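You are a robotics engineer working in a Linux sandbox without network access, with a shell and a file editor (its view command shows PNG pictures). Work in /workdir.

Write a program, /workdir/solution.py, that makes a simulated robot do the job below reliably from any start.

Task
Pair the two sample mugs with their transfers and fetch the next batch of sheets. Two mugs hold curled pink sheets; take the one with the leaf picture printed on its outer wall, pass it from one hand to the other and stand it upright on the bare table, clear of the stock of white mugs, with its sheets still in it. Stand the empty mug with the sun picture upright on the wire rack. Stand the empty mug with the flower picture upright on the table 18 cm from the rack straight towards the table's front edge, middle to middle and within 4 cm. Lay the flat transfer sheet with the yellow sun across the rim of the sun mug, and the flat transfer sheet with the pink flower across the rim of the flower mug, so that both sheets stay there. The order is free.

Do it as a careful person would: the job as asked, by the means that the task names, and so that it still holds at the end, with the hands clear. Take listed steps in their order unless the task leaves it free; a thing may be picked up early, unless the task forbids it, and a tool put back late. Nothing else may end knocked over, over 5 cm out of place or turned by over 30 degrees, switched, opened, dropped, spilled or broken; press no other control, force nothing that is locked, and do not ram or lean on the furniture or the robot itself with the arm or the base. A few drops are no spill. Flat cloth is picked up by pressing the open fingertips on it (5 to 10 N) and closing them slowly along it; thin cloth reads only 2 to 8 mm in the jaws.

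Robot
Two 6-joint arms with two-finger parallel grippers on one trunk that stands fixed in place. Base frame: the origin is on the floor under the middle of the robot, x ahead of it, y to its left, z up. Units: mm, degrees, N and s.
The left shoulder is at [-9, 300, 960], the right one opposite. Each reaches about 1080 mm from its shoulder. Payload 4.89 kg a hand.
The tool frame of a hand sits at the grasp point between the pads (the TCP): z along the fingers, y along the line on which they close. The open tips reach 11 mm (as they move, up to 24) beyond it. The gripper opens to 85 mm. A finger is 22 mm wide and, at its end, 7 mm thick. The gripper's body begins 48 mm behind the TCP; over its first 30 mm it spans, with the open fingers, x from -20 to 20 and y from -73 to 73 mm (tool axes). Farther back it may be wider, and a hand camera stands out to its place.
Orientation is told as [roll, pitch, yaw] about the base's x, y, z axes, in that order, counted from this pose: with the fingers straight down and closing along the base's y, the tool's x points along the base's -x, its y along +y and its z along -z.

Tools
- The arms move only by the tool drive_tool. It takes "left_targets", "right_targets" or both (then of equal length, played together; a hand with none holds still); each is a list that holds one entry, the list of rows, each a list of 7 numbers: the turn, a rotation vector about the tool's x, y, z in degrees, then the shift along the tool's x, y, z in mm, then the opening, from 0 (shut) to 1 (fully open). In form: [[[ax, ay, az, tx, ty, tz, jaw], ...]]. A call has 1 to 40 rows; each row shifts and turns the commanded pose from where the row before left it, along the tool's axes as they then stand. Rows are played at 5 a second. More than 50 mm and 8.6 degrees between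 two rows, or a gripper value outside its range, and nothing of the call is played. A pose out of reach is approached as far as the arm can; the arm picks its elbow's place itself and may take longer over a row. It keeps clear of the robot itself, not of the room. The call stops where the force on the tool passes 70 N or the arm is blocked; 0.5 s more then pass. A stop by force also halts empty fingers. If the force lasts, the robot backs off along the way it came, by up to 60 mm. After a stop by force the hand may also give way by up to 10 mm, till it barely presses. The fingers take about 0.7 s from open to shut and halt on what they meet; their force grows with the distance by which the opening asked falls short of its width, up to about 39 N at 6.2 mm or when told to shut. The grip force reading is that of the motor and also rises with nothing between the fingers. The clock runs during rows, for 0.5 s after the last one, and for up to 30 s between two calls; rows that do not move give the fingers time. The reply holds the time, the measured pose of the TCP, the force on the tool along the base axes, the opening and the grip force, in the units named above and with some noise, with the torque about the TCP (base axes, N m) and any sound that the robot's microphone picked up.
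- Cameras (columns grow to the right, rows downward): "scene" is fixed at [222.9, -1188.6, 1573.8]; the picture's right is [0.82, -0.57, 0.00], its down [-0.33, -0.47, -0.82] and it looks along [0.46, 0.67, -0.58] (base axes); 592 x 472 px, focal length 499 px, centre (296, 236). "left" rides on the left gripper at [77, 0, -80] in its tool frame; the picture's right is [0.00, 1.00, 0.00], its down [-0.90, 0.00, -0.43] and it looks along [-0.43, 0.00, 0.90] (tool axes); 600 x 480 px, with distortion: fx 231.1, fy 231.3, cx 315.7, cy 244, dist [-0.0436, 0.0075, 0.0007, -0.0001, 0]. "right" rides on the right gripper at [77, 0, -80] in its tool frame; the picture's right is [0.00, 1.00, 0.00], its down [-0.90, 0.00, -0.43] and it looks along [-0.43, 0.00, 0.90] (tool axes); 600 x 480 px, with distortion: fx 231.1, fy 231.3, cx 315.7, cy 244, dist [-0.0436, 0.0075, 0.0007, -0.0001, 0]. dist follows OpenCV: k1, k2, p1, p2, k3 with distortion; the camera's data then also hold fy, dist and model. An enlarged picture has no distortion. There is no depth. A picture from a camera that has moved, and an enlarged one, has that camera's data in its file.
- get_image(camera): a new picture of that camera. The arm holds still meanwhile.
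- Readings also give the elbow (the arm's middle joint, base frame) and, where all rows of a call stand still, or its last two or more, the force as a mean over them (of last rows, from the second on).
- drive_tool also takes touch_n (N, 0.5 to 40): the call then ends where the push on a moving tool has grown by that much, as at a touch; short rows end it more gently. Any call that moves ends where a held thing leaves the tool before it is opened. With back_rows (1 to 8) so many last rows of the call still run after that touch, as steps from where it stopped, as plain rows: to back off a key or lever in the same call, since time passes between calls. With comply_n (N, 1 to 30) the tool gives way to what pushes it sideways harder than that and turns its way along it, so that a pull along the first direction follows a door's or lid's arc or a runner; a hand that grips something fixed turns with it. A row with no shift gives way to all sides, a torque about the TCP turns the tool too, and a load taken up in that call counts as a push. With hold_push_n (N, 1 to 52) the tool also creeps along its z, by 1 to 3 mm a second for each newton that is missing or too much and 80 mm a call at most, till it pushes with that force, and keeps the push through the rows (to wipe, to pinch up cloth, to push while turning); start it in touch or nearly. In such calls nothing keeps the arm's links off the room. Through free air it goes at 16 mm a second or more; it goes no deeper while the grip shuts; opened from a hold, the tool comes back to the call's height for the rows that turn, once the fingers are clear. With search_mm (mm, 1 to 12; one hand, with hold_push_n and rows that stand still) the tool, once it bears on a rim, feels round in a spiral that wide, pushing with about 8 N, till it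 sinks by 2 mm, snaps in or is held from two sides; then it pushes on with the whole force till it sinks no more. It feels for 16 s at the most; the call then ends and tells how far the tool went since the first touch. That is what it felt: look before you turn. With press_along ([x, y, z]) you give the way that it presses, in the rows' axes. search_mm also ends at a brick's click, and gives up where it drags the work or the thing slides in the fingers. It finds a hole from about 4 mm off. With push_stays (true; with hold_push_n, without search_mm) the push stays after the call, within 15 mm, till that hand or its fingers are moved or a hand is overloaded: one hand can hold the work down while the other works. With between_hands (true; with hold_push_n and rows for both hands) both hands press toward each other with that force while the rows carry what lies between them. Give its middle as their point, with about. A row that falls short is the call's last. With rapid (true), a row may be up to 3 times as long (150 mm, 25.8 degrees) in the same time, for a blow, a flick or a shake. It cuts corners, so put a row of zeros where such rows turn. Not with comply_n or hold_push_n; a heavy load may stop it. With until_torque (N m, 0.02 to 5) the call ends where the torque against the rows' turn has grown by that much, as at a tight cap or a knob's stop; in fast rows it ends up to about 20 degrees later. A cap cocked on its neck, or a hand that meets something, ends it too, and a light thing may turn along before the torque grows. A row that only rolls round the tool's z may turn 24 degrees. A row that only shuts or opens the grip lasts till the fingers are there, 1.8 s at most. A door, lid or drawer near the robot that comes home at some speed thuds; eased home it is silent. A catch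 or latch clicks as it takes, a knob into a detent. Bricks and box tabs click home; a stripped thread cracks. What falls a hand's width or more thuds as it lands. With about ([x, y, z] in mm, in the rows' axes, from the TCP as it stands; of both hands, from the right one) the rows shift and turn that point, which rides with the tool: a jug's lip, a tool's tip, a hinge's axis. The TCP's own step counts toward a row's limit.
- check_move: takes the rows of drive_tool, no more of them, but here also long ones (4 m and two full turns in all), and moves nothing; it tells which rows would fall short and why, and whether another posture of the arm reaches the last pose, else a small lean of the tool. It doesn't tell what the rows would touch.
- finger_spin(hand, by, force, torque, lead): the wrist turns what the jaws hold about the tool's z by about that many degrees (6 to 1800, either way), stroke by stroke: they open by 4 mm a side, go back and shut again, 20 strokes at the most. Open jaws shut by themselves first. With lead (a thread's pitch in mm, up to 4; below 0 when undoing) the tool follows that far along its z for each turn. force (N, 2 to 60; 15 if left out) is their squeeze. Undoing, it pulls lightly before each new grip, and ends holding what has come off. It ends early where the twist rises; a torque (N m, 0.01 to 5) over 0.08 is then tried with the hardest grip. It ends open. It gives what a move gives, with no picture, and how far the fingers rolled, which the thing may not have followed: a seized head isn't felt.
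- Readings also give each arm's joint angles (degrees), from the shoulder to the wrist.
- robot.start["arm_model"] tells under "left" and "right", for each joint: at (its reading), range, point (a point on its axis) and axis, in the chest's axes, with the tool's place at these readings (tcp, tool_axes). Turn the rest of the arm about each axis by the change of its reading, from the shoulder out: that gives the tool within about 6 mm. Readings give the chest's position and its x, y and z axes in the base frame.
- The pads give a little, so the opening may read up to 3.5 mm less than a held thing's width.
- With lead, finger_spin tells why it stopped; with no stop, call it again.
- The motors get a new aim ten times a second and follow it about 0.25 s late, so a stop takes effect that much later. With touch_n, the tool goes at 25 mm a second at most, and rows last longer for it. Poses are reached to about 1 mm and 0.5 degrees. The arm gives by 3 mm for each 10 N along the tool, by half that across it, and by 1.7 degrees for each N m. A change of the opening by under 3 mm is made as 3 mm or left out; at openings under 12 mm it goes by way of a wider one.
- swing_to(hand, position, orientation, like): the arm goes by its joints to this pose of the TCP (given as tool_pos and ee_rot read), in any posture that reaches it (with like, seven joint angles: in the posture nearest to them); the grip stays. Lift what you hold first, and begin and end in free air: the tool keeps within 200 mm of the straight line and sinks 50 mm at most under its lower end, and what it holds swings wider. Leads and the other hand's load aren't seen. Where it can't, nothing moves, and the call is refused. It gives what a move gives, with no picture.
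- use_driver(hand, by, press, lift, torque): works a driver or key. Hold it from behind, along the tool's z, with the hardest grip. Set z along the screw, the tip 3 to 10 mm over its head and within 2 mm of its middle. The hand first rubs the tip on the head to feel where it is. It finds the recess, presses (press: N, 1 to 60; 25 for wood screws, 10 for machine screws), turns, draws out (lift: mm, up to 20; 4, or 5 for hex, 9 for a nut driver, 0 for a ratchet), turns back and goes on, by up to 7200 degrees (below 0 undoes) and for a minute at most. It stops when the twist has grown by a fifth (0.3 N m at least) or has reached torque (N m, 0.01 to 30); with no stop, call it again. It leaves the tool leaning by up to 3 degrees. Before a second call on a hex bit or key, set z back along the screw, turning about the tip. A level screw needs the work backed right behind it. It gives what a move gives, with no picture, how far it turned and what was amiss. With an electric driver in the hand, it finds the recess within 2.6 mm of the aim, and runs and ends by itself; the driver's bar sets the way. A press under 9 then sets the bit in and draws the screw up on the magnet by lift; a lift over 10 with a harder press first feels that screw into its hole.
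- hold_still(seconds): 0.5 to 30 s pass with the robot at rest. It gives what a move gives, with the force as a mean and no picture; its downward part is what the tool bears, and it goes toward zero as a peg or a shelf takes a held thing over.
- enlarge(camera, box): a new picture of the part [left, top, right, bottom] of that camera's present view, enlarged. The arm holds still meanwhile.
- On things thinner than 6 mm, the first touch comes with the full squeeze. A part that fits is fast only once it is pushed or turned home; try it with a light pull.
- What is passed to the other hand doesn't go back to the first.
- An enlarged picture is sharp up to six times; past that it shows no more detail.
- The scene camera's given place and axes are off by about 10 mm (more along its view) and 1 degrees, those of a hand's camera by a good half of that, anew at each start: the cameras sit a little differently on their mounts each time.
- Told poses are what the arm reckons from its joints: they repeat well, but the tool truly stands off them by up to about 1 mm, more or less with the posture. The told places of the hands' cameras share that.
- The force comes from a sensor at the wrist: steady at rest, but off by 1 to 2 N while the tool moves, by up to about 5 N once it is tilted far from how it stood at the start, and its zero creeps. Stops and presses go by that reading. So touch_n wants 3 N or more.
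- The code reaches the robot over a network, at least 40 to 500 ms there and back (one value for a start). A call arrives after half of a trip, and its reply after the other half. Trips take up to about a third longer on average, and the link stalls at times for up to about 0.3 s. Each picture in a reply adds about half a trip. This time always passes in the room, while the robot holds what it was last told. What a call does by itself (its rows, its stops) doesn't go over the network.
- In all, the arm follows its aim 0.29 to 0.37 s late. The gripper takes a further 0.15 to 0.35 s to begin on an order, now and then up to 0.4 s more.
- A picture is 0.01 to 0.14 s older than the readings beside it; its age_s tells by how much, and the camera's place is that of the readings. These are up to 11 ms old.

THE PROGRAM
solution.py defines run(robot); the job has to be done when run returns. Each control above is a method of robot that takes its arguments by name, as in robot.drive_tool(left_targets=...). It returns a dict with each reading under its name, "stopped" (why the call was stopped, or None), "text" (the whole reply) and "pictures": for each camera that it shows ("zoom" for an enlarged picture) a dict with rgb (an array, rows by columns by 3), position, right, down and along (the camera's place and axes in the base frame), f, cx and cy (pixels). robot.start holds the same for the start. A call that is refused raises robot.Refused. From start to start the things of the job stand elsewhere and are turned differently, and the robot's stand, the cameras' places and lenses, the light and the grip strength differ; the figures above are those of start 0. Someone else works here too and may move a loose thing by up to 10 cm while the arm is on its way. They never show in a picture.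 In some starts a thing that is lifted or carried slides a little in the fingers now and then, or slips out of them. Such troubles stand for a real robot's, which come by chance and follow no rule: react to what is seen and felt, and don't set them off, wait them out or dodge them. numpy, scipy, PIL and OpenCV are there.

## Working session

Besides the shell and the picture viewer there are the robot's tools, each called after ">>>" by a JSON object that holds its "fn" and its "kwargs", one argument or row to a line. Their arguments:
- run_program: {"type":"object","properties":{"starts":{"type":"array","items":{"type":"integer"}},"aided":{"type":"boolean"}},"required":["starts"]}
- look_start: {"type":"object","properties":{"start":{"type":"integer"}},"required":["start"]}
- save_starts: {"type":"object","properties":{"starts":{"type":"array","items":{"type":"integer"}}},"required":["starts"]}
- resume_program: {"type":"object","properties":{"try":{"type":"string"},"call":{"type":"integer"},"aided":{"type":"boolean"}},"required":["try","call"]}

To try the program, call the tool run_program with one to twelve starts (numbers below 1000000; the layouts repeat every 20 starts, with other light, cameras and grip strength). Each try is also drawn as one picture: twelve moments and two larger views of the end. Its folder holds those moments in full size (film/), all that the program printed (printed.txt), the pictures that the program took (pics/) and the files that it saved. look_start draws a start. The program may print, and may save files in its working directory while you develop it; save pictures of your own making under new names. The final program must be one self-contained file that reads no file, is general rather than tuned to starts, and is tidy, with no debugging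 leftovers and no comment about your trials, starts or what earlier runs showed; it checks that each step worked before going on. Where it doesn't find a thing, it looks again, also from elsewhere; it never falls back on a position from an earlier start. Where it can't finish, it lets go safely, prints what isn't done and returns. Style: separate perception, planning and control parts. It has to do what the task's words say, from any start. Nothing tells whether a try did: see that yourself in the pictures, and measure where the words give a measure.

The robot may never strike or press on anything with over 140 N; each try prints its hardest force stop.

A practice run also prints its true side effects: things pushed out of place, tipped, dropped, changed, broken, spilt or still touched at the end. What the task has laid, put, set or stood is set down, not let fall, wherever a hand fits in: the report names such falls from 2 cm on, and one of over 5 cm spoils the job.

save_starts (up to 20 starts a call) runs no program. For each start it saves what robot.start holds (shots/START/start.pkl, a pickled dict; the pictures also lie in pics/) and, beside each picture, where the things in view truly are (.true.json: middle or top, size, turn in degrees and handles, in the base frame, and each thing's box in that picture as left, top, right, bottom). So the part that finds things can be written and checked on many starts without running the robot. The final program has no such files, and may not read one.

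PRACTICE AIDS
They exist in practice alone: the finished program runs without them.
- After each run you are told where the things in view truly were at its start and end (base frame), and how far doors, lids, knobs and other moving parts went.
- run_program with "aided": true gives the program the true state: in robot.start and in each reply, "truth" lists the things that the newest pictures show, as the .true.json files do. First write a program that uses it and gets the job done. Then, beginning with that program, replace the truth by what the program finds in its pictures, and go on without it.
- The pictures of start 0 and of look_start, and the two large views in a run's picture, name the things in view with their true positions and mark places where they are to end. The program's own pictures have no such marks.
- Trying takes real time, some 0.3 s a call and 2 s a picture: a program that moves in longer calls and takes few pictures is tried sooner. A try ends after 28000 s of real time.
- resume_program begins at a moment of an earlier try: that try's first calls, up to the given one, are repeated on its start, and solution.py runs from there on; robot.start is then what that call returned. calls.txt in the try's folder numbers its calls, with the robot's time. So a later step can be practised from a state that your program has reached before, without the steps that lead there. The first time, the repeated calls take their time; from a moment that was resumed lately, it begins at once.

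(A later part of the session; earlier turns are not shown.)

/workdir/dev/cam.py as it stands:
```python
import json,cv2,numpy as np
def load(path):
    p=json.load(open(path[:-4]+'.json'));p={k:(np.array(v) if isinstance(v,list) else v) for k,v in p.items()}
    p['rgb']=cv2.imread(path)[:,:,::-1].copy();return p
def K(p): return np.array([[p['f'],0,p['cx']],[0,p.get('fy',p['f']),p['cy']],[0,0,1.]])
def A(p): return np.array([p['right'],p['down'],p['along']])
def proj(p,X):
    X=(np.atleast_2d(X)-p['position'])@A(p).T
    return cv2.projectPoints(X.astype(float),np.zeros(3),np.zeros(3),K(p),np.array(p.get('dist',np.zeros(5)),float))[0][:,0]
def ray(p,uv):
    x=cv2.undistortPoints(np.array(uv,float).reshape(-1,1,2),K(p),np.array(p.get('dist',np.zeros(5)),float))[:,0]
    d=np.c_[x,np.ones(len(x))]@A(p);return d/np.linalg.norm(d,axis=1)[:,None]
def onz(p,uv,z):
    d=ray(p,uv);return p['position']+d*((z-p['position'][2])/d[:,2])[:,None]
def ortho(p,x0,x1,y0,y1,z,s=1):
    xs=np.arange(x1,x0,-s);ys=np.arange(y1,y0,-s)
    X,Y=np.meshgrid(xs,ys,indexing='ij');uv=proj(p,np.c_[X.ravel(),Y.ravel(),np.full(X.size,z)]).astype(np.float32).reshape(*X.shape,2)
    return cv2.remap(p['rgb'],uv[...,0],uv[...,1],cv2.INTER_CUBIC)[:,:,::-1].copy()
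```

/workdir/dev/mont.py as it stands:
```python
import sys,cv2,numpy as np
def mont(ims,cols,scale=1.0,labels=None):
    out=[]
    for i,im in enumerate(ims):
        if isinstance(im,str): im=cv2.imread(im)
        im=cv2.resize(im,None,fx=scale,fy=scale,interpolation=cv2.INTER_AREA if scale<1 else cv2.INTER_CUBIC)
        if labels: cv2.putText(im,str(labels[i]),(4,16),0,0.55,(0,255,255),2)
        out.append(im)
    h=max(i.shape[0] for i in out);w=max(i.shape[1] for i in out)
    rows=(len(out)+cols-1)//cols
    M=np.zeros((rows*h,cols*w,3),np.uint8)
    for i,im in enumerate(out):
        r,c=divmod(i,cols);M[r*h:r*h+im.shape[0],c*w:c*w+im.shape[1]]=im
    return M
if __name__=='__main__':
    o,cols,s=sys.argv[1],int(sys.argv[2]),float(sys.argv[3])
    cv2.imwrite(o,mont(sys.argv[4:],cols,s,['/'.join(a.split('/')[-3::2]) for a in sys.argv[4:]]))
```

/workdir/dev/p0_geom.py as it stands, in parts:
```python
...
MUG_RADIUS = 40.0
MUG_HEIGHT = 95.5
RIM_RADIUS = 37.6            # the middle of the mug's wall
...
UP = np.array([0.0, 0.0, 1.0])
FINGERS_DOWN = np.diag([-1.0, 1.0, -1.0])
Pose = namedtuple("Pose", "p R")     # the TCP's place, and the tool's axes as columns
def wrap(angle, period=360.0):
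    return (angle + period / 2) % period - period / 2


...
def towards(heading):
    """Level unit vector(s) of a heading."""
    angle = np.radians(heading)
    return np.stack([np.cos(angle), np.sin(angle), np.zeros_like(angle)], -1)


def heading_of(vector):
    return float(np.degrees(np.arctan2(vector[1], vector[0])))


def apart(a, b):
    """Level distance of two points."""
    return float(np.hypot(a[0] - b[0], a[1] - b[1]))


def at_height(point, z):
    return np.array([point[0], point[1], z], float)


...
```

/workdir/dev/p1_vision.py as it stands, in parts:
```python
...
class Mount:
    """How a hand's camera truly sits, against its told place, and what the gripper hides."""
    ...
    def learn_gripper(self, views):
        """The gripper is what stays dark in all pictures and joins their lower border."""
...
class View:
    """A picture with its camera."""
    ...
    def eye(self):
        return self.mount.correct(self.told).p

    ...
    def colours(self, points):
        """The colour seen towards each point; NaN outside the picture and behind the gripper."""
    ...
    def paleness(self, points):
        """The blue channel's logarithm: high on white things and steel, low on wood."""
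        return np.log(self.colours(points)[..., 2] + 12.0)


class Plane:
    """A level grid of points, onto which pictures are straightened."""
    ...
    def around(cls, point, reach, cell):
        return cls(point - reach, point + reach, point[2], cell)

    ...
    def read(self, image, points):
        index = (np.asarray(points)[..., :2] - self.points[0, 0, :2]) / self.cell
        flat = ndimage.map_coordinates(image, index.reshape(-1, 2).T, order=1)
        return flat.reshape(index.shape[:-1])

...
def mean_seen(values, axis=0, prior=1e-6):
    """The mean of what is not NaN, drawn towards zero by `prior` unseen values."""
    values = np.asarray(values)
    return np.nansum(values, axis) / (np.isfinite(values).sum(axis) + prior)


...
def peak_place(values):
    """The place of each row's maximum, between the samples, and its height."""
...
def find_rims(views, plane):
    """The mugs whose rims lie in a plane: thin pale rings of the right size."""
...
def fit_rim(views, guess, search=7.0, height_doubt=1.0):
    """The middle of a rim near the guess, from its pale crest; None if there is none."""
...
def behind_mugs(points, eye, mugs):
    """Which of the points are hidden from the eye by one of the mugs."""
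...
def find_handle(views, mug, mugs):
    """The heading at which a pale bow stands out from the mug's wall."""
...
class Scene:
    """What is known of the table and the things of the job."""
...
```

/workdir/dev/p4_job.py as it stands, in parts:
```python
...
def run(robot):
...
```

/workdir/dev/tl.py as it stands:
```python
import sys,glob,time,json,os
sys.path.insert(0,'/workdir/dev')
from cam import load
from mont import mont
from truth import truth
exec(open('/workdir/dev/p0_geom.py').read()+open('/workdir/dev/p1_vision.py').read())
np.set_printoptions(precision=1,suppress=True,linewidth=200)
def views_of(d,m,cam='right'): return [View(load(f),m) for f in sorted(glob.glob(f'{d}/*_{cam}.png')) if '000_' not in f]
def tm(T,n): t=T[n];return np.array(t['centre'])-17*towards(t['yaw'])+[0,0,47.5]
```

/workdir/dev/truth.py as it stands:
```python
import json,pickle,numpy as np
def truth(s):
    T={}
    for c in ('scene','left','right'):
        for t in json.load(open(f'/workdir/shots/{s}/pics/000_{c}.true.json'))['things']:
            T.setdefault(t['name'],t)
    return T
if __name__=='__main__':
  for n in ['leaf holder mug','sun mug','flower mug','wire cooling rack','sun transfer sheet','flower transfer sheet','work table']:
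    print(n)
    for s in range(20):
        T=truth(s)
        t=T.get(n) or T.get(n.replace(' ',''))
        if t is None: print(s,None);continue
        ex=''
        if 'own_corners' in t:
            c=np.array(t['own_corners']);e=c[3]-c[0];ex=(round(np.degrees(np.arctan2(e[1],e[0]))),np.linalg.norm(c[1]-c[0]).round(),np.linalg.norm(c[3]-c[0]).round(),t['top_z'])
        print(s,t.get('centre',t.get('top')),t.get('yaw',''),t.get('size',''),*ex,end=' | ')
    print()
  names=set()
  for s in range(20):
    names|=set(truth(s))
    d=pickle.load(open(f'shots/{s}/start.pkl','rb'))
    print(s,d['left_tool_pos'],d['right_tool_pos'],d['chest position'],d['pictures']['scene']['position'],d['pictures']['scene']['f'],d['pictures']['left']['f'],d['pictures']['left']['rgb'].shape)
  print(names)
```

View /workdir/v/a.png

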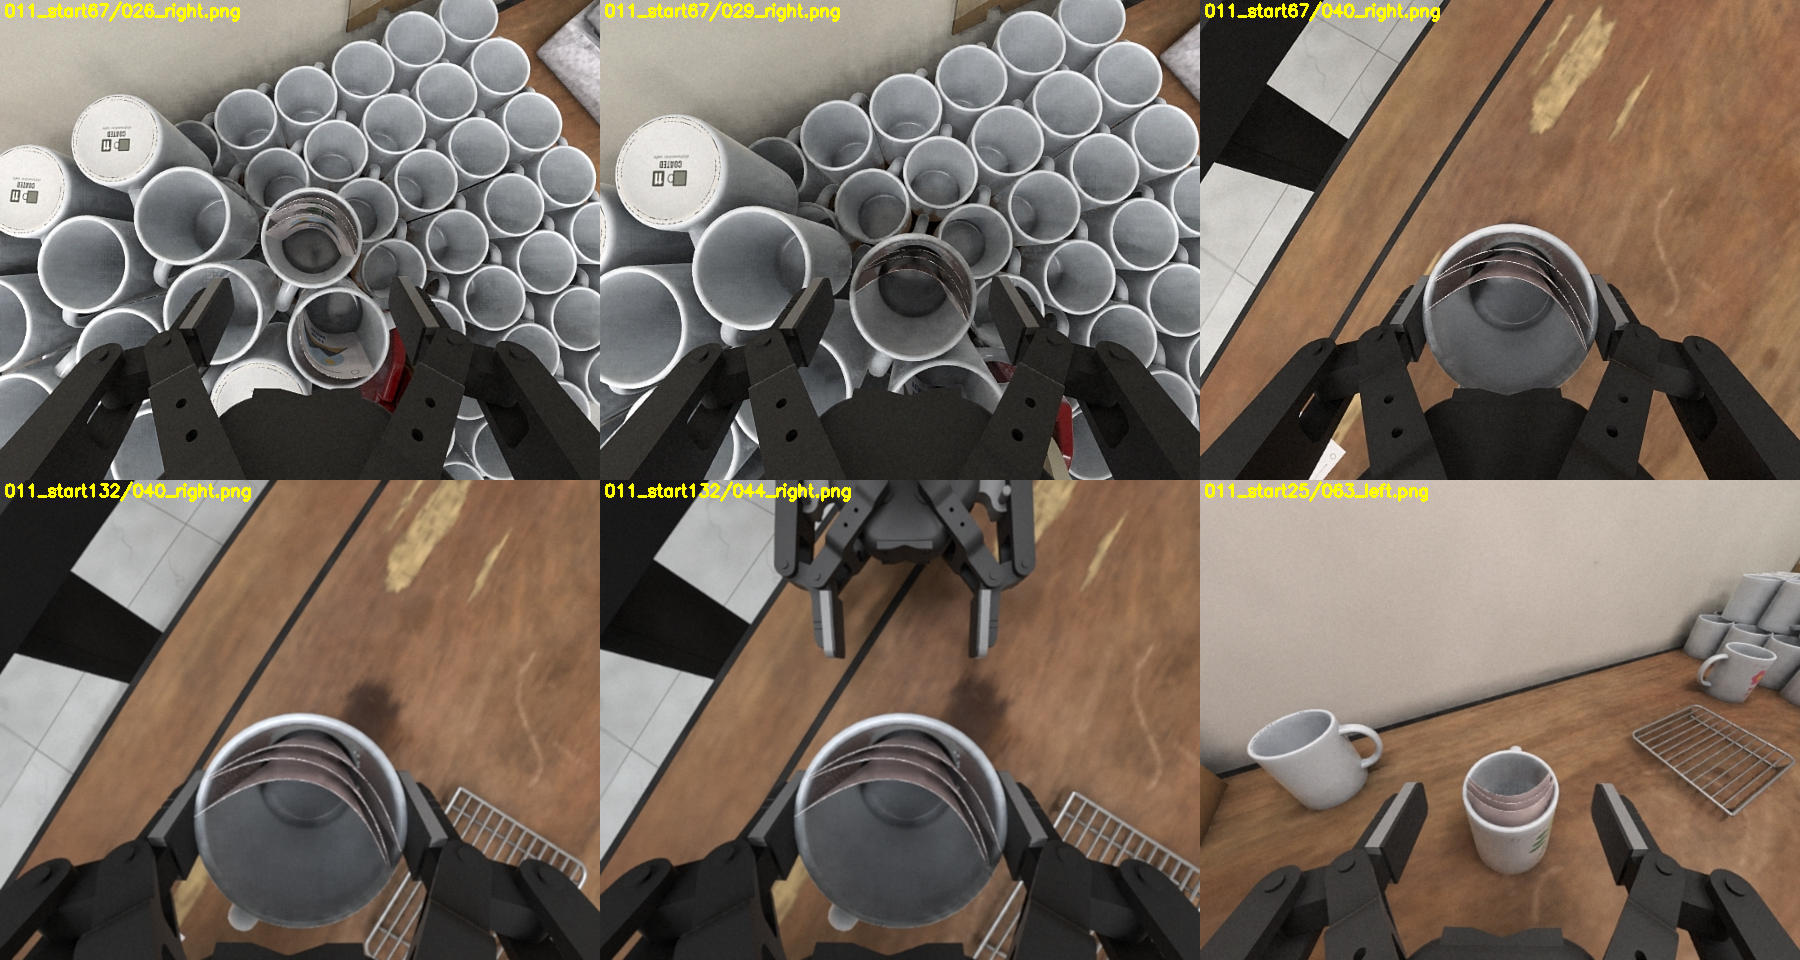

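```bash
cd /workdir && cat > dev/slips.py <<'EOF'
import sys,re,glob
for d in sorted(sum((glob.glob(a) for a in sys.argv[1:]),[])):
    out=[];ctx=''
    for l in open(d+'/log.txt'):
        if l.startswith('# >>>>'): ctx=l[7:].strip()
        m=re.match(r'\d+ t=\S+ (\w) p=\[(.*?)\].* w=(\S+) g=(\S+)',l)
        if m and 'stopped in row' in l and float(m[4])>20: out.append(f"{m[1]}:{m[2].split(', ')[2]}/{m[3]}")
        if m and m[1]=='l' and float(m[4])>20 and float(m[3])<6 and f's{m[3]}' not in out[-1:]: out.append(f's{m[3]}')
    print(d.split('/')[-1],*out)
EOF
python dev/slips.py 'data/0*_start*'
```

```text
009_start0 l:796.4/79.1 r:867.3/5.9 r:847.2/5.9 s1.1
010_start1 l:795.3/78.8 r:868.3/5.7 r:848.5/6.1 s1.7
010_start10 l:802.3/77.9 r:867.6/5.6 r:848.0/5.9 s1.3
010_start2 l:795.6/79.2 r:867.3/5.6 r:847.6/5.6 s1.2
010_start3 l:797.5/78.9 r:867.6/6.0 r:848.1/5.5 s1.2
010_start4 l:796.0/78.0 r:867.8/6.0 r:847.3/6.0 s1.2
010_start8 l:795.1/78.7 r:868.0/6.1 r:847.1/6.1 s1.1 s1.5 s1.1
011_start111 r:941.2/78.0 l:796.2/78.0 r:868.3/6.0 r:848.4/6.0 s1.2
011_start132 r:940.9/78.4 l:796.2/78.0 r:868.0/6.0 r:852.3/6.0 s1.2
011_start153 l:795.2/79.2 r:867.2/5.9 r:852.2/5.9 s1.2
011_start174 l:796.3/79.2 r:867.9/5.9 r:848.7/5.9 s1.3
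011_start25 l:797.0/79.2 r:868.2/5.5 r:848.9/6.1 s1.2 s1.7
011_start46 l:798.4/78.0 r:866.9/5.6 r:847.4/6.0 s1.3
011_start67 r:938.5/79.7 r:939.4/79.7 r:939.3/79.7 r:939.1/79.7 r:867.5/6.0 r:847.6/5.6 s1.3
011_start89 l:794.9/79.1 r:867.6/5.7 r:846.6/5.7 s1.1
```

```bash
cd /workdir && grep -B6 -A2 "852.[23]" data/011_start132/log.txt | cut -c1-150; echo; grep -B5 -A2 "852.[23]\]" data/011_start153/log.txt | cut -c1-150; echo; grep -B14 -A2 "802.3" data/010_start10/log.txt | cut -c1-150
```

```text
113 t=292.6 r p=[829.8, -323.0, 889.1] r=[-0.3, 0.0, 0.2] F=[0.81, -0.55, 0.41] M=[0.11, 0.12, 0.01] w=37.5 g=0.2 
114 t=295.7 r p=[829.5, -322.2, 847.9] r=[0.2, 0.2, 0.2] F=[0.0, -0.3, 0.9] M=[0.04, 0.01, 0.0] w=37.5 g=0.0 
115 t=298.1 r p=[829.5, -322.2, 847.9] r=[0.1, 0.2, 0.2] F=[0.04, -0.11, 1.14] M=[-0.03, 0.02, 0.04] w=6.0 g=37.0 
116 t=300.3 r p=[830.1, -322.0, 887.0] r=[0.2, 0.1, 0.2] F=[0.4, -0.4, -3.3] M=[0.19, 0.09, -0.01] w=6.0 g=36.3 
117 t=304.8 r p=[552.2, -57.3, 885.6] r=[-0.1, -0.1, -0.3] F=[0.5, -1.2, -3.3] M=[0.31, 0.08, 0.0] w=6.0 g=37.4 
118 t=307.0 r p=[551.5, 45.6, 887.7] r=[0.1, -0.4, 0.2] F=[0.9, -0.6, -3.6] M=[0.22, 0.12, -0.01] w=6.0 g=37.2 
119 t=311.4 r p=[552.1, 45.1, 852.3] r=[0.0, -0.4, 0.1] F=[0.7, -0.1, -2.9] M=[0.14, 0.12, 0.0] w=6.0 g=37.3 ["stopped in row 18 (right hand): the for
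120 t=313.8 r p=[551.5, 45.1, 852.7] r=[0.1, -0.4, 0.1] F=[0.77, 0.01, 0.04] M=[0.01, 0.09, -0.02] w=38.0 g=0.1 
121 t=315.8 r p=[551.6, 44.9, 902.2] r=[0.2, -0.4, 0.1] F=[1.1, -0.1, -0.1] M=[0.02, 0.15, 0.0] w=38.0 g=0.0 

89 t=199.3 r p=[778.6, -372.9, 847.2] r=[0.1, 0.1, -0.2] F=[0.5, 0.1, 0.1] M=[-0.02, 0.05, 0.0] w=37.8 g=0.0 
90 t=201.4 r p=[778.9, -373.4, 847.1] r=[0.1, 0.1, -0.1] F=[0.82, 0.05, 0.3] M=[-0.03, 0.03, 0.06] w=5.9 g=37.1 
91 t=203.4 r p=[778.1, -373.3, 887.6] r=[-0.2, -0.1, -0.3] F=[0.6, 0.4, -3.8] M=[0.06, 0.08, -0.03] w=5.9 g=36.7 
92 t=206.6 r p=[526.0, -356.5, 886.7] r=[0.1, 0.1, 0.1] F=[0.6, -0.3, -3.5] M=[0.18, 0.09, 0.01] w=5.9 g=37.7 
93 t=209.2 r p=[514.2, -179.9, 886.9] r=[0.1, -0.3, 0.1] F=[0.4, -0.6, -3.6] M=[0.17, 0.06, 0.01] w=5.9 g=37.2 
94 t=213.4 r p=[514.2, -180.5, 852.2] r=[0.1, -0.3, 0.1] F=[-0.1, -0.3, -2.5] M=[0.17, -0.04, -0.01] w=5.9 g=37.4 ["stopped in row 18 (right hand): th
95 t=215.6 r p=[514.3, -180.5, 852.4] r=[0.1, -0.4, 0.1] F=[0.31, -0.36, -0.09] M=[0.07, 0.01, -0.01] w=38.2 g=0.0 
96 t=217.4 r p=[514.1, -180.3, 902.3] r=[0.1, -0.4, 0.1] F=[-0.1, -0.4, -0.6] M=[0.06, -0.02, -0.01] w=38.2 g=0.0 
--
127 get_image {'camera': 'right'}
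# fit_rim (array([ 692. , -217.6,  874.2]), 'guess', array([ 692.3, -217.8,  876. ]))
# find_handle 0.0
128 t=289.0 r p=[731.2, -285.3, 1068.0] r=[0.1, 0.3, -60.0] F=[0.1, -0.2, -0.5] M=[0.03, 0.03, -0.02] w=85.0 g=0.0 
# laying_heading -63.0
129 t=293.6 l p=[240.4, -108.4, 852.3] r=[74.3, 14.6, -176.8] F=[1.6, 2.5, 1.0] M=[0.04, 0.01, -0.32] w=30.4 g=0.0 
130 t=295.8 l p=[240.3, -108.4, 772.3] r=[74.8, 14.7, -177.2] F=[1.6, 1.9, 0.6] M=[0.02, 0.01, -0.31] w=30.4 g=0.1 
131 t=298.6 l p=[244.8, -146.8, 761.8] r=[74.3, 14.1, -176.8] F=[1.8, 1.8, 0.3] M=[-0.02, 0.02, -0.33] w=30.4 g=0.1 

# fit_rim (array([556.5,  38.9, 904.9]), 'guess', array([556.1,  39.5, 907.1]))
32 t=75.6 r p=[556.5, 40.0, 877.8] r=[0.1, 27.7, -57.8] F=[1.1, 1.0, -1.4] M=[-0.21, 0.03, 0.08] w=77.9 g=22.7 
33 t=80.5 l p=[509.3, 116.1, 827.7] r=[-0.9, 74.8, 121.1] F=[-0.6, -1.5, 0.7] M=[0.08, 0.03, 0.32] w=85.1 g=0.0 
34 get_image {'camera': 'right'}
# fit_rim (array([556.9,  39.1, 887.4]), 'guess', array([556.6,  39.9, 889.9]))
35 t=82.3 l p=[530.8, 82.1, 828.0] r=[0.6, 75.4, 122.5] F=[-1.4, -0.8, 0.5] M=[0.0, 0.01, 0.35] w=85.1 g=0.1 
36 t=86.0 l p=[557.3, 39.4, 827.4] r=[-0.5, 74.8, 121.8] F=[-0.9, -0.6, 0.3] M=[-0.04, -0.01, 0.28] w=85.1 g=0.1 
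37 t=87.5 l p=[557.2, 39.5, 827.4] r=[-0.5, 74.8, 121.8] F=[-0.98, -0.64, 0.55] M=[-0.11, -0.05, 0.25] w=77.9 g=26.0 
38 t=89.0 r p=[556.6, 40.0, 877.8] r=[0.1, 27.7, -57.8] F=[1.28, 0.58, 1.05] M=[-0.17, 0.1, 0.09] w=83.5 g=0.0 
39 t=91.2 r p=[571.4, 15.7, 931.7] r=[0.2, 27.7, -57.8] F=[1.3, 1.0, 1.3] M=[-0.2, 0.09, 0.07] w=83.5 g=0.0 
40 t=93.5 r p=[519.4, -219.5, 1059.7] r=[0.1, 20.1, -90.2] F=[1.5, 0.8, 0.6] M=[-0.17, 0.18, 0.03] w=83.5 g=0.0 
# >>>> stand_leaf_mug
41 t=96.1 l p=[697.2, 140.8, 826.7] r=[0.1, 75.2, 141.4] F=[-0.9, -1.0, 0.0] M=[-0.07, -0.04, 0.31] w=77.9 g=25.5 
42 t=98.5 l p=[835.9, 240.3, 826.6] r=[0.8, 74.7, 155.5] F=[-0.7, -1.2, 0.3] M=[-0.07, 0.01, 0.3] w=77.9 g=25.6 
43 t=102.0 l p=[835.4, 240.2, 802.3] r=[-0.5, 75.2, 154.1] F=[0.0, -1.0, 0.0] M=[-0.19, -0.11, 0.21] w=77.9 g=25.7 ["stopped in row 14 (left hand): th
44 t=103.2 l p=[835.4, 240.2, 802.4] r=[-0.9, 74.7, 153.8] F=[-0.06, -1.01, 0.16] M=[-0.08, 0.01, 0.26] w=84.5 g=0.1 
45 t=105.9 l p=[780.2, 266.0, 802.3] r=[-0.9, 74.7, 153.8] F=[-0.3, -0.7, -0.2] M=[-0.12, -0.05, 0.21] w=84.5 g=0.0 
46 t=107.8 l p=[780.7, 266.6, 921.9] r=[-0.9, 74.7, 153.8] F=[-0.9, -1.0, -1.2] M=[-0.17, -0.18, 0.27] w=84.5 g=0.1 
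47 get_image {'camera': 'left'}
```

```bash
cd /workdir && cat >> dev/tl.py <<'EOF'
import re
def run_of(d):
    """mount, z, list of (call number, cam, view, context) for a kept run"""
    L=open(d+'/log.txt').read().split('\n')
    c=[l for l in L if l.startswith('# calibrate')][0];z,e=eval(c[12:])
    m={'right':Mount(),'left':Mount()};m['right'].error=np.array(e)
    files=[f for f in sorted(glob.glob(d+'/pics/*.png')) if '/000_' not in f and 'zoom' not in f]
    out=[];ctx='';last={}
    for l in L:
        if l.startswith('# >>>>'): ctx=l[7:].strip()
        k=re.match(r'\d+ t=\S+ (\w) p=(\[.*?\]) r=(\[.*?\])',l)
        if k: last[k[1]]=Pose(np.array(eval(k[2])),Rotation.from_euler('xyz',eval(k[3]),degrees=True).as_matrix()@FINGERS_DOWN)
        k=re.match(r"(\d+) get_image \{'camera': '(\w+)'",l)
        if k:
            f=files[len(out)];v=View(load(f),m[k[2]]);v.file=f;v.ctx=ctx;v.cam=k[2];v.call=int(k[1]);v.tool=last.get(k[2][0]);out.append(v)
    m['right'].learn_gripper(out[:6])
    return z,out
def shift_of(d):
    s=int(d.split('start')[-1])%20;return np.array(truth(s)['work table']['centre'])-[686,305,760]
RUNS=sorted(glob.glob('/workdir/data/0*_start*'))
EOF
cat > dev/t_3.py <<'EOF'
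from tl import *
def pinkness(view,mug):
    spokes=towards(np.arange(0.,360.,5.))
    ring=view.colours(mug.rim+RIM_RADIUS*spokes)
    if np.isfinite(ring[:,0]).mean()<0.7: return np.nan
    white=mean_seen(ring)
    mouth=view.colours(mug.rim+np.arange(6.,33.,2.)[:,None,None]*spokes)/white
    mouth=cv2.blur(mouth,(5,3))
    r,g,b=np.moveaxis(mouth,-1,0)
    p=(r-g)/(r+g+0.1); p=np.where((p<0.2)&(b>0.9*g),p,0)[np.isfinite(p)]
    return np.percentile(p,88)
for d in RUNS:
    z,V=run_of(d);sh=shift_of(d)
    S=[v for v in V if v.ctx=='fetch_leaf_mug'][:3]
    mugs=[m for t in(1,2) for m in find_rims(S,Plane((380.,-1250.),(1120.,-420.),z+t*MUG_HEIGHT,2.))]
    P=np.array([[pinkness(v,m) if not behind_mugs(m.rim[None]+0.1*UP,v.eye,[o for o in mugs if o.rim[2]>m.rim[2]+40]).any() else np.nan for v in S] for m in mugs])
    sc=np.nan_to_num(mean_seen(P,1,0.01))
    print(d[-12:],len(mugs),end=' | ')
    for i in np.argsort(-sc)[:5]: print((mugs[i].rim-sh).astype(int),(P[i]*100).round(0),round(mugs[i].strength,2),end='; ')
    Lv=[v for v in V if v.cam=='left']
    if Lv:
        ms=find_rims(Lv[-1:],Plane.around(Lv[-1].tool.p+60*towards(heading_of(Lv[-1].tool.R[:,2]))-60*UP,60,2.));print('L',ms and round(100*pinkness(Lv[-1],ms[0]),1),end='')
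    print()
EOF
cd dev && python t_3.py 2>&1 | cut -c1-260
```

```text
Traceback (most recent call last):
  File "/workdir/dev/t_3.py", line 13, in <module>
    z,V=run_of(d);sh=shift_of(d)
                     ~~~~~~~~^^^
  File "/workdir/dev/tl.py", line 28, in shift_of
    s=int(d.split('start')[-1])%20;return np.array(truth(s)['work table']['centre'])-[686,305,760]
                                                   ~~~~~~~~~~~~~~~~~~~~~~^^^^^^^^^^
KeyError: 'centre'
```

```bash
cd /workdir/dev && cat truth.py && python -c "
from truth import truth
T=truth(0);print(T['work table']);print([k for k in T][:60])" | cut -c1-1200
```

```text
import json,pickle,numpy as np
def truth(s):
    T={}
    for c in ('scene','left','right'):
        for t in json.load(open(f'/workdir/shots/{s}/pics/000_{c}.true.json'))['things']:
            T.setdefault(t['name'],t)
    return T
if __name__=='__main__':
  for n in ['leaf holder mug','sun mug','flower mug','wire cooling rack','sun transfer sheet','flower transfer sheet','work table']:
    print(n)
    for s in range(20):
        T=truth(s)
        t=T.get(n) or T.get(n.replace(' ',''))
        if t is None: print(s,None);continue
        ex=''
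        if 'own_corners' in t:
            c=np.array(t['own_corners']);e=c[3]-c[0];ex=(round(np.degrees(np.arctan2(e[1],e[0]))),np.linalg.norm(c[1]-c[0]).round(),np.linalg.norm(c[3]-c[0]).round(),t['top_z'])
        print(s,t.get('centre',t.get('top')),t.get('yaw',''),t.get('size',''),*ex,end=' | ')
    print()
  names=set()
  for s in range(20):
    names|=set(truth(s))
    d=pickle.load(open(f'shots/{s}/start.pkl','rb'))
    print(s,d['left_tool_pos'],d['right_tool_pos'],d['chest position'],d['pictures']['scene']['position'],d['pictures']['scene']['f'],d['pictures']['left']['f'],d['pictures']['left']['rgb'].shape)
  print(names)
{'name': 'work table', 'top': [686.0, 255.0, 760.0], 'size': [1490.0, 722.0], 'yaw': -90.0}
['leaf holder mug', 'work table', 'sun mug', 'cooling rack', 'sun transfer sheet', 'flower mug', 'flower transfer sheet', 'wire cooling rack', 'blank mug', 'tape strip']
```

```bash
cd /workdir/dev && sed -i "s/np.array(truth(s)\['work table'\]\['centre'\])-\[686,305,760\]/np.array(truth(s)['sun transfer sheet']['centre'])-[470,-350,760]/" tl.py && time python t_3.py 2>&1 | cut -c1-260
```

```text
a/009_start0 52 | [ 816 -838  950] [3. 3. 5.] 0.59; [ 736 -820  950] [ 3.  3. nan] 0.63; [ 656 -916  855] [0. 2. 6.] 0.37; [ 554 -848  855] [nan  1. nan] 0.48; [ 740 -908  855] [nan  1.  0.] 0.36; L 5.2
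a/010_start1 54 | [ 816 -840  951] [2. 3. 6.] 0.66; [ 656 -916  856] [0. 7. 3.] 0.4; [ 738 -822  951] [ 1.  1. nan] 0.6; [ 700 -432  856] [ 0. nan nan] 0.26; [ 488 -768  856] [ 0. nan nan] 0.39; L 5.1
/010_start10 52 | [ 818 -838  951] [2. 2. 3.] 0.57; [ 738 -820  951] [3. 1. 2.] 0.6; [ 658 -916  855] [0. 0. 6.] 0.39; [ 906 -834  855] [ 1. nan nan] 0.28; [ 474 -850  855] [nan nan nan] 0.41; L 4.2
a/010_start2 53 | [ 816 -840  951] [3. 4. 6.] 0.68; [ 656 -916  855] [0. 8. 3.] 0.42; [ 738 -820  951] [ 1.  2. nan] 0.62; [ 700 -432  855] [ 1. nan nan] 0.27; [ 742 -908  855] [ 0.  0. nan] 0.37; L 4.1
a/010_start3 52 | [ 816 -840  951] [3. 3. 6.] 0.67; [ 656 -916  855] [0. 7. 3.] 0.41; [ 738 -822  951] [ 2.  2. nan] 0.62; [ 904 -836  855] [ 1.  0. -0.] 0.42; [ 822 -912  855] [nan  1.  0.] 0.34; L 5.5
a/010_start4 52 | [ 656 -916  855] [nan  6.  3.] 0.43; [ 816 -840  951] [3. 3. 6.] 0.63; [ 738 -822  951] [ 1. nan nan] 0.6; [ 904 -836  855] [ 2.  1. -0.] 0.39; [ 742 -908  855] [0. 0. 0.] 0.34; L 4.7
a/010_start8 48 | [ 816 -840  950] [ 3. nan nan] 0.64; [ 738 -820  950] [ 2. nan nan] 0.61; [ 742 -908  855] [ 1.  1. nan] 0.47; [ 822 -912  855] [ 0.  1. nan] 0.44; [ 738 -994  855] [-0.  1.  0.] 0.7; L 4.1
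011_start111 53 | [ 816 -838  951] [3. 3. 6.] 0.64; [ 656 -916  855] [0. 7. 3.] 0.42; [ 738 -820  951] [ 2. nan nan] 0.62; [ 742 -908  855] [-0.  0. nan] 0.39; [  496 -1088   855] [nan nan nan] 0.53; L 3.7
011_start132 50 | [ 816 -840  950] [3. 4. 6.] 0.64; [ 658 -916  855] [0. 9. 3.] 0.44; [ 738 -822  950] [ 1. nan nan] 0.64; [ 906 -836  855] [ 2. -0. -1.] 0.38; [ 486 -770  855] [ 0. nan nan] 0.43; L 5.5
011_start153 51 | [ 656 -916  855] [nan  6.  3.] 0.36; [ 816 -840  951] [ 3.  3. nan] 0.64; [ 736 -820  951] [ 2.  3. nan] 0.59; [ 740 -908  855] [nan  1. -0.] 0.35; [ 718 -652  951] [ 0. nan nan] 0.5; L 4.2
011_start174 50 | [ 656 -916  855] [nan 12.  0.] 0.5; [ 816 -840  951] [ 3.  5. nan] 0.64; [ 736 -820  951] [ 2.  2. nan] 0.61; [ 860 -422  855] [ 2. nan nan] 0.27; [ 820 -912  855] [nan  0. nan] 0.38; L 4.6
/011_start25 52 | [ 814 -840  952] [3. 5. 6.] 0.66; [ 736 -822  952] [ 1. nan nan] 0.63; [ 654 -918  856] [0. 2. 0.] 0.45; [ 902 -836  856] [ 2. -1. -1.] 0.39; [ 740 -910  856] [-0.  0. nan] 0.37; L 3.2
/011_start46 51 | [ 816 -840  950] [3. 6. 6.] 0.68; [ 658 -916  855] [3. 7. 2.] 0.47; [ 738 -820  950] [ 1. nan nan] 0.58; [ 556 -848  855] [ 1. nan nan] 0.42; [ 906 -836  855] [ 2. -0. -1.] 0.37; L 3.4
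/011_start67 49 | [ 658 -916  855] [ 0. nan  7.] 0.37; [ 818 -840  950] [3. 3. 4.] 0.62; [ 738 -820  950] [ 3.  2. nan] 0.61; [ 742 -908  855] [nan  1.  0.] 0.36; [ 906 -836  855] [-0.  1. -0.] 0.36; 
/011_start89 48 | [ 658 -916  855] [nan  6.  3.] 0.42; [ 818 -838  950] [3. 3. 6.] 0.65; [ 738 -820  950] [ 2. nan nan] 0.64; [ 742 -908  855] [ 0.  0. nan] 0.38; [  574 -1006   855] [nan nan nan] 0.57; L 3.6
real	0m17.549s
user	0m18.741s
sys	0m1.070s
```

```bash
cd /workdir/dev && cat > t_4.py <<'EOF'
from tl import *
for d in RUNS:
    z,V=run_of(d);sh=shift_of(d)
    A=[v for v in V if v.ctx=='fetch_leaf_mug'];S=A[:2]
    mugs=[m for t in(1,2) for m in find_rims(S,Plane((380.,-1250.),(1120.,-420.),z+t*MUG_HEIGHT,2.))]
    m=min(mugs,key=lambda m:np.linalg.norm(m.rim-sh-[816,-838,951]))
    close=[v for v in A if apart(v.eye,m.rim)<110]
    print(d[-12:],'f',V[0].focus[0].round(),[((v.eye-m.rim).astype(int).tolist(),find_handle([v],m,mugs)) for v in close[:3]],'nb',[(o.rim-m.rim)[:2].astype(int).tolist() for o in mugs if o is not m and apart(o.rim,m.rim)<130 and o.rim[2]>900])
EOF
python t_4.py 2>&1 | cut -c1-260
```

```text
a/009_start0 f 231.0 [([-65, -22, 214], 39.0), ([-8, 8, 158], -21.0), ([15, -24, 123], 126.0)] nb [[-18, 96], [62, 84], [-80, 18]]
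a/010_start1 f 231.0 [([-57, -65, 212], 30.0), ([-4, 6, 155], 126.0), ([31, -8, 121], 129.0)] nb [[62, 84], [-78, 20], [-18, 96]]
/010_start10 f 231.0 [([-107, -19, 223], 39.0), ([-2, 5, 167], 126.0), ([33, -10, 131], 129.0)] nb [[62, 84], [-80, 18], [-18, 96]]
a/010_start2 f 231.0 [([-77, 65, 253], -15.0), ([-60, -76, 228], 30.0), ([-8, 0, 170], 126.0)] nb [[62, 84], [-78, 20], [-18, 96]]
a/010_start3 f 231.0 [([-79, 74, 247], -12.0), ([-59, -67, 218], 30.0), ([-6, 5, 161], 126.0)] nb [[62, 84], [-78, 18], [-18, 96]]
a/010_start4 f 231.0 [([-65, -68, 213], 30.0), ([-13, 4, 156], -21.0), ([24, -11, 121], 129.0)] nb [[62, 84], [-18, 96], [-78, 18]]
a/010_start8 f 231.0 [([-33, 21, 254], -21.0), ([-8, 2, 169], 126.0), ([26, -12, 133], 129.0)] nb [[64, 82], [-18, 96], [-78, 18]]
011_start111 f 231.0 [([-78, 75, 260], -15.0), ([-58, -67, 229], 30.0), ([-77, 75, 257], -12.0)] nb [[62, 84], [-78, 18], [-18, 96]]
011_start132 f 231.0 [([-83, 67, 242], -81.0), ([-64, -75, 216], 30.0), ([-9, -1, 158], 126.0)] nb [[-80, 18], [62, 84], [-20, 96]]
011_start153 f 231.0 [([-11, -16, 215], -117.0), ([77, -41, 207], 9.0), ([-6, 7, 159], 129.0)] nb [[62, 82], [-80, 18], [-18, 96]]
011_start174 f 231.0 [([-31, 71, 248], -15.0), ([-13, -70, 222], -69.0), ([-32, 72, 249], -15.0)] nb [[62, 82], [-80, 18], [-18, 96]]
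/011_start25 f 231.0 [([-78, 21, 253], -24.0), ([-6, 5, 171], -21.0), ([21, -23, 136], 126.0)] nb [[-78, 18], [64, 82], [-16, 96]]
/011_start46 f 231.0 [([-82, 21, 250], -21.0), ([-8, 6, 166], -21.0), ([18, -21, 131], 126.0)] nb [[64, 84], [-16, 96], [-78, 20]]
/011_start67 f 231.0 [([-68, -19, 234], -30.0), ([-12, 5, 178], 126.0), ([23, -11, 142], 126.0)] nb [[-80, 20], [62, 84], [-18, 98]]
/011_start89 f 231.0 [([-60, -65, 234], 90.0), ([0, 12, 177], -18.0), ([24, -19, 142], 126.0)] nb [[-78, 18], [-16, 96], [64, 84]]
```

```bash
cd /workdir/dev && cat > t_4.py <<'EOF'
from tl import *
import pickle
def hs(views, mug, mugs, half=3.0,out=10.5,a0=15,a1=100):
    headings = np.arange(0.0, 360.0, 3.0)
    arc = np.radians(np.arange(a0, a1, 6.0))[:, None]
    bow = mug.rim + towards(headings)[:, None] * (MUG_RADIUS + 31.0 * np.sin(arc)) - UP * (46.0 - 32.0 * np.cos(arc))
    aside = towards(headings + 90.0)[:, None]
    others = [other for other in mugs if 30 < apart(other.rim, mug.rim) < 250]
    ridges = []
    for view in views:
        P=lambda k:view.paleness(bow+k*aside)
        ridge = np.minimum(P(-half),P(half)) - np.maximum(P(-out),P(out))
        ridge[behind_mugs(bow, view.eye, others + [mug])] = np.nan
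        ridges.append(ridge.clip(-0.1, 0.35))
    score = ndimage.gaussian_filter1d(mean_seen(np.hstack(ridges), 1, prior=2.0 * len(views)),1.0,mode='wrap')
    near=np.abs(wrap(headings-128))<10;far=np.abs(wrap(headings-128))>20
    return round(score[near].max()*100),round(score[far].max()*100)
D=[]
for d in RUNS:
    z,V=run_of(d);sh=shift_of(d)
    A=[v for v in V if v.ctx=='fetch_leaf_mug'];S=A[:2]
    mugs=[m for t in(1,2) for m in find_rims(S,Plane((380.,-1250.),(1120.,-420.),z+t*MUG_HEIGHT,2.))]
    m=min(mugs,key=lambda m:np.linalg.norm(m.rim-sh-[816,-838,951]))
    close=[v for v in A if apart(v.eye,m.rim)<30 and v.eye[2]-m.rim[2]>150][-1:]
    m.rim=at_height(fit_rim(close,m.rim),m.rim[2])
    D.append((d,S,close,m,mugs))
for kw in (dict(half=0),dict(half=3),dict(half=4,out=11),dict(half=3,a0=10,a1=70),dict(half=3,out=9.5,a0=10,a1=70)):
    print(kw)
    print(' top ',*[hs(c,m,mugs,**kw) for d,S,c,m,mugs in D])
    print(' all ',*[hs(S+c,m,mugs,**kw) for d,S,c,m,mugs in D])
ims=[]
for d,S,c,m,mugs in D[:8]:
    P=Plane.around(m.rim-20*UP,110,0.75);ims.append(np.nan_to_num(c[0].colours(P.points))[::-1,::-1,::-1].astype(np.uint8))
cv2.imwrite('../v/a.png',mont(ims,4))
EOF
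python t_4.py 2>&1 | cut -c1-260
```

```text
{'half': 0}
 top  (14, 18) (21, 18) (19, 16) (17, 14) (21, 16) (18, 17) (20, 12) (22, 15) (24, 19) (20, 19) (15, 15) (15, 14) (15, 17) (15, 13) (11, 14)
 all  (7, 5) (12, 6) (10, 6) (10, 5) (11, 5) (11, 5) (15, 8) (9, 5) (9, 5) (15, 8) (9, 10) (10, 6) (11, 8) (8, 7) (7, 6)
{'half': 3}
 top  (7, 8) (14, 4) (13, 7) (9, 5) (14, 5) (11, 5) (14, 6) (13, 7) (18, 7) (13, 6) (9, 9) (9, 5) (9, 4) (8, 6) (4, 4)
 all  (1, 0) (6, 0) (5, 0) (3, 1) (5, 0) (5, 0) (9, 0) (3, 0) (2, 0) (9, 1) (4, 2) (4, 1) (5, 0) (3, 0) (2, 2)
{'half': 4, 'out': 11}
 top  (4, 5) (8, 6) (8, 5) (4, 4) (7, 7) (5, 4) (7, 5) (5, 6) (11, 5) (8, 6) (6, 5) (6, 4) (6, 5) (5, 3) (1, 5)
 all  (0, 0) (2, 0) (1, 0) (0, 1) (2, 0) (1, 0) (4, 0) (-1, 0) (0, 0) (6, 1) (1, 1) (3, 1) (3, 0) (0, 0) (0, 2)
{'half': 3, 'a0': 10, 'a1': 70}
 top  (9, 6) (13, 4) (13, 7) (10, 4) (13, 5) (11, 4) (13, 5) (16, 6) (19, 6) (13, 5) (11, 7) (10, 3) (9, 3) (9, 6) (7, 4)
 all  (5, 0) (7, 0) (7, 0) (5, 0) (7, 0) (8, 0) (10, 1) (7, 0) (4, 0) (10, 1) (7, 1) (5, 0) (5, 0) (6, 0) (5, 2)
{'half': 3, 'out': 9.5, 'a0': 10, 'a1': 70}
 top  (10, 6) (15, 3) (15, 5) (15, 2) (15, 3) (16, 4) (16, 3) (15, 6) (15, 4) (14, 4) (10, 4) (12, 2) (13, 1) (12, 3) (8, 4)
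 all  (6, 0) (10, 0) (8, 0) (9, 0) (8, 0) (11, 0) (13, 0) (9, 0) (4, 0) (11, 1) (7, 1) (7, 0) (7, 0) (7, 0) (8, 0)
```

View /workdir/v/a.png

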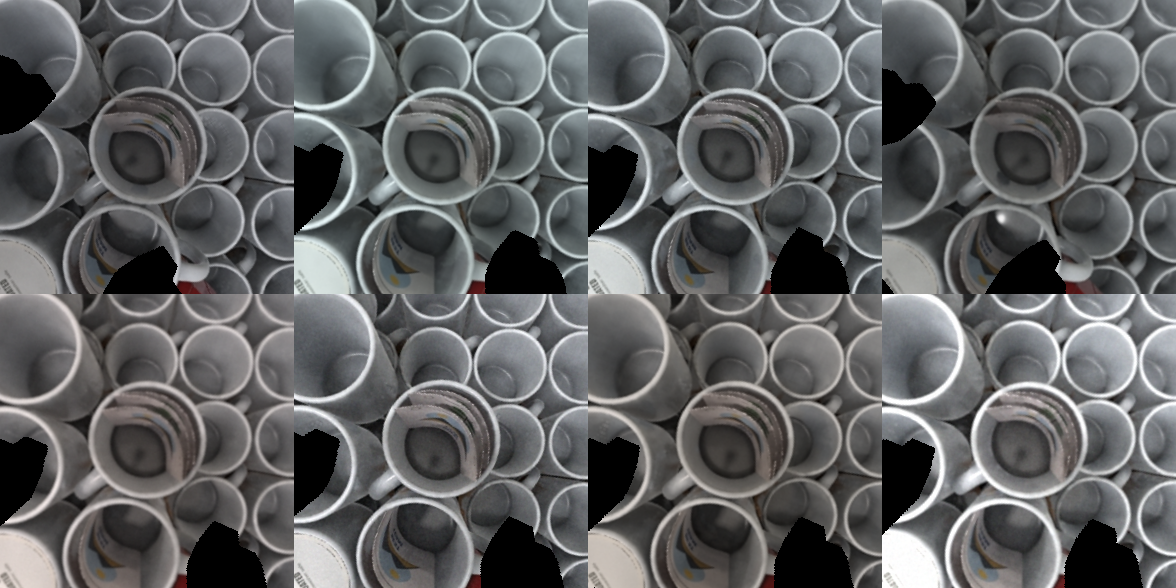

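```bash
cd /workdir/dev && cat > t_5.py <<'EOF'
from tl import *
def fit_rim(views, guess, search=7.0, height_doubt=1.0, least=35):
    spokes = towards(np.arange(0.0, 360.0, 4.0))
    rim = np.array(guess, float)
    for reach in (search, 4.0, 3.0):
        radii = RIM_RADIUS + np.arange(-reach - 7, reach + 7.1, 0.5)
        eyes, rays = [], []
        for view in views:
            pale = view.paleness(rim + spokes[:, None] * radii[:, None])
            pale = ndimage.gaussian_filter1d(pale, 2.0)
            crest = pale[:, 10:-10] - 0.5 * (pale[:, :-20] + pale[:, 20:])
            place, height = peak_place(crest[:, 4:-4])
            points = (rim + spokes * (radii[14] + 0.5 * place)[:, None])[height > 0.06]
            eyes += [view.eye] * len(points)
            rays += list(points - view.eye)
        if len(rays) < least:
            return None,len(rays),0
        eyes, rays = np.array(eyes), np.array(rays)
        def misfit(rim):
            hits = eyes + rays * ((rim[2] - eyes[:, 2]) / rays[:, 2])[:, None]
            return np.linalg.norm(hits - rim, axis=1) - RIM_RADIUS
        rim = least_squares(lambda rim: np.r_[misfit(rim), 0.3 * (rim[2] - guess[2]) / height_doubt],rim, loss="soft_l1", f_scale=0.4).x
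    return rim,len(rays),(np.abs(misfit(rim)) < 1.0).sum()
for d in RUNS:
    z,V=run_of(d)
    A=[v for v in V if v.ctx=='hand_over'][:2]
    for hid in (1,0):
      if not hid: A[0].mount.hidden=None
      print(d[-12:],hid,end=' ')
      for v in A:
        for sl in (0,8):
            g=v.tool.p+(12-sl)*UP;r,n,k=fit_rim([v],g,height_doubt=20.,least=12)
            print(None if r is None else (r-v.tool.p-12*UP).round(1),n,k,end=' | ')
      print()
EOF
python t_5.py 2>&1 | cut -c1-260
```

```text
a/009_start0 1 [-0.5 -0.3  0.6] 44 36 | [-0.5 -0.3  0.6] 44 37 | [-0.4 -0.7  1.6] 41 37 | [-0.4 -0.7  1.6] 41 37 | 
a/009_start0 0 [-0.6 -0.5  0.6] 86 64 | [-0.6 -0.5  0.6] 86 64 | [-0.5 -0.8  1.3] 78 61 | [-0.5 -0.8  1.2] 79 61 | 
a/010_start1 1 [ 0.1 -0.3 -0.7] 55 41 | [ 0.1 -0.3 -0.8] 54 41 | [ 0.5 -0.3 -1.1] 55 46 | [ 0.5 -0.3 -1.1] 55 44 | 
a/010_start1 0 [ 0.1 -0.2 -1.3] 85 69 | [ 0.1 -0.2 -1.4] 83 69 | [ 0.4 -0.3 -1.6] 83 67 | None 0 0 | 
/010_start10 1 [ 0.4 -0.6 -2.2] 41 38 | [ 0.5 -0.6 -2.2] 41 38 | [ 0.4 -0.9 -2.4] 42 37 | [ 0.5 -0.7 -2.7] 44 36 | 
/010_start10 0 [ 0.8 -0.3 -4.5] 84 70 | [ 0.8 -0.3 -4.4] 83 70 | [ 0.8 -0.5 -4.7] 84 71 | [ 0.8 -0.5 -4.7] 84 72 | 
a/010_start2 1 [ 1.  -0.4 -1.3] 42 38 | [ 1.  -0.4 -1.3] 42 38 | [ 1.1 -0.8 -1. ] 42 37 | [ 1.1 -0.8 -1. ] 42 37 | 
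a/010_start2 0 [ 0.7 -0.6 -1.3] 82 69 | [ 0.7 -0.6 -1.3] 82 69 | [ 0.8 -1.  -1.4] 84 67 | [ 0.8 -1.  -1.4] 84 67 | 
a/010_start3 1 [ 1.2 -0.9 -1.2] 43 38 | [ 1.2 -0.9 -1.2] 43 38 | [ 0.8 -1.6 -0.3] 40 38 | [ 0.8 -1.6 -0.3] 40 38 | 
a/010_start3 0 [ 1.3 -0.9 -1.5] 84 75 | [ 1.3 -0.9 -1.5] 84 75 | [ 1.1 -1.3 -2. ] 83 74 | [ 1.1 -1.3 -2. ] 83 74 | 
a/010_start4 1 [ 1.9 -2.3 -2.2] 42 38 | [ 1.9 -2.3 -2.1] 43 36 | [ 1.8 -2.4 -2.3] 42 37 | [ 1.8 -2.4 -2.3] 42 37 | 
a/010_start4 0 [ 1.9 -2.3 -2.8] 84 74 | [ 1.9 -2.2 -2.8] 84 74 | [ 1.9 -2.2 -3.3] 85 74 | [ 1.9 -2.2 -3.3] 85 74 | 
a/010_start8 1 [-0.9 -0.1  1.3] 37 35 | [-0.6  0.2  0.1] 37 34 | [-0.3  0.1 -0.8] 39 35 | [-0.3  0.1 -0.8] 39 35 | 
a/010_start8 0 [-0.7  0.2 -0.3] 79 68 | [-0.7  0.2 -0.4] 79 67 | [-0.5 -0.1 -0.6] 83 72 | [-0.5 -0.1 -0.6] 82 71 | 
011_start111 1 [-0.4  1.5 -1.7] 42 33 | [-0.4  1.5 -1.6] 42 33 | [-0.4  1.3 -1.5] 41 37 | [-0.4  1.3 -1.4] 41 36 | 
011_start111 0 [-0.5  1.4 -2.1] 83 68 | [-0.5  1.4 -2. ] 82 68 | [-0.4  1.3 -1.7] 83 70 | [-0.4  1.3 -1.7] 83 70 | 
011_start132 1 [ 1.1 -1.8 -0.8] 40 35 | [ 1.1 -1.8 -0.7] 40 35 | [ 1.2 -2.1  2. ] 36 32 | [ 0.7 -1.5 -3.9] 33 33 | 
011_start132 0 [ 1.2 -1.8 -0.9] 80 70 | [ 1.2 -1.8 -0.9] 80 70 | [ 1.4 -1.6 -0.7] 81 65 | [ 1.4 -1.7 -0.7] 80 66 | 
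011_start153 1 [-0.1 -2.8 -7.1] 35 33 | [ -0.3  -1.9 -13.4] 60 59 | [ -0.1  -2.2 -11.3] 40 34 | [ -0.2  -1.9 -13.4] 60 60 | 
011_start153 0 [ 2.8 -0.2 -1.5] 48 17 | [ -0.2  -1.7 -13.2] 86 83 | [  0.   -1.8 -12.9] 68 62 | [ -0.1  -1.7 -13.3] 86 84 | 
011_start174 1 [-0.7 -0.2 -1.7] 41 37 | [-0.6 -0.2 -2. ] 42 39 | [-0.4  0.  -1.3] 43 38 | [-0.4  0.  -1.3] 43 38 | 
011_start174 0 [-0.7 -0.3 -1.7] 78 71 | [-0.7 -0.3 -1.7] 79 69 | [-0.5  0.1 -1.6] 82 70 | [-0.5  0.1 -1.6] 82 69 | 
/011_start25 1 [-0.9 -0.2 -1.9] 45 44 | [-0.9 -0.2 -1.9] 45 44 | [-0.7 -0.5 -1.3] 46 45 | [-0.7 -0.5 -1.3] 46 45 | 
/011_start25 0 [-1.  -0.4 -1.3] 85 79 | [-1.  -0.4 -1.3] 85 80 | [-0.9 -0.7 -1.2] 85 80 | [-0.9 -0.7 -1.2] 85 80 | 
/011_start46 1 [ 2.3 -2.7 -5.9] 43 34 | [ 2.3 -2.7 -5.9] 43 35 | [ 2.8 -2.4 -6. ] 43 35 | [ 2.8 -2.4 -6. ] 43 35 | 
/011_start46 0 [ 2.  -2.4 -5.5] 88 57 | [ 2.  -2.4 -5.5] 88 58 | [ 2.4 -2.2 -6.1] 88 58 | [ 2.4 -2.1 -6. ] 88 56 | 
/011_start67 1 [ 0.2 -0.9 -0.6] 35 30 | [ 0.3 -1.1  1. ] 34 32 | [ 0.2 -0.9 -0.5] 36 34 | [ 0.2 -0.9 -0.5] 36 34 | 
/011_start67 0 [-0.1 -0.6 -2.1] 72 62 | [-0.1 -0.6 -2.1] 72 62 | [ 0.  -0.7 -2. ] 76 64 | [ 0.  -0.7 -2. ] 76 64 | 
/011_start89 1 [ 0.5 -0.5 -0.7] 40 35 | [ 0.5 -0.5 -0.7] 40 37 | [ 0.4 -0.8 -0.5] 39 35 | [ 0.4 -0.8 -0.5] 39 35 | 
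/011_start89 0 [ 0.2 -0.4 -1.6] 88 76 | [ 0.2 -0.4 -1.6] 88 76 | [ 0.1 -0.7 -1.6] 87 72 | [ 0.1 -0.7 -1.6] 87 72 | 
```

```bash
cd /workdir/dev
python - <<'EOF'
from tl import *
import json,glob
seen={}
for s in range(20):
    sh=np.array(truth(s)['sun transfer sheet']['centre'])-[470,-350,760]
    for f in glob.glob(f'/workdir/shots/{s}/pics/*.true.json'):
        for t in json.load(open(f))['things']:
            c=np.array(t.get('centre',t.get('top')))-sh
            if c[1]>80 and 'rack' not in t['name']: seen.setdefault((t['name'],*np.round(c/10).astype(int)*10),t.get('size'))
for k in seen: print(k[0],np.array(k[1:]),seen[k])
for d in RUNS[1:5]:
    z,V=run_of(d);sh=shift_of(d);S=Scene(V[:6],z)
    print([(m.rim-sh).astype(int).tolist()+[round(m.strength,2)] for m in S.stock if m.rim[1]>-300])
P=Plane((200,-640),(1120,700),z,2.)
im=np.nan_to_num(np.nanmedian([v.colours(P.points) for v in V[-6:]],0))[::-1,::-1,::-1].astype(np.uint8)
cv2.imwrite('../v/a.png',mont([im,V[-3].file],2))
EOF
```

```text
work table [690 300 760] [1490.0, 722.0]
[[948, 348, 856, 0.55]]
[[948, 350, 855, 0.72]]
[[948, 346, 855, 0.68]]
[[948, 346, 855, 0.54]]<stdin>:15: RuntimeWarning: All-NaN slice encountered
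```

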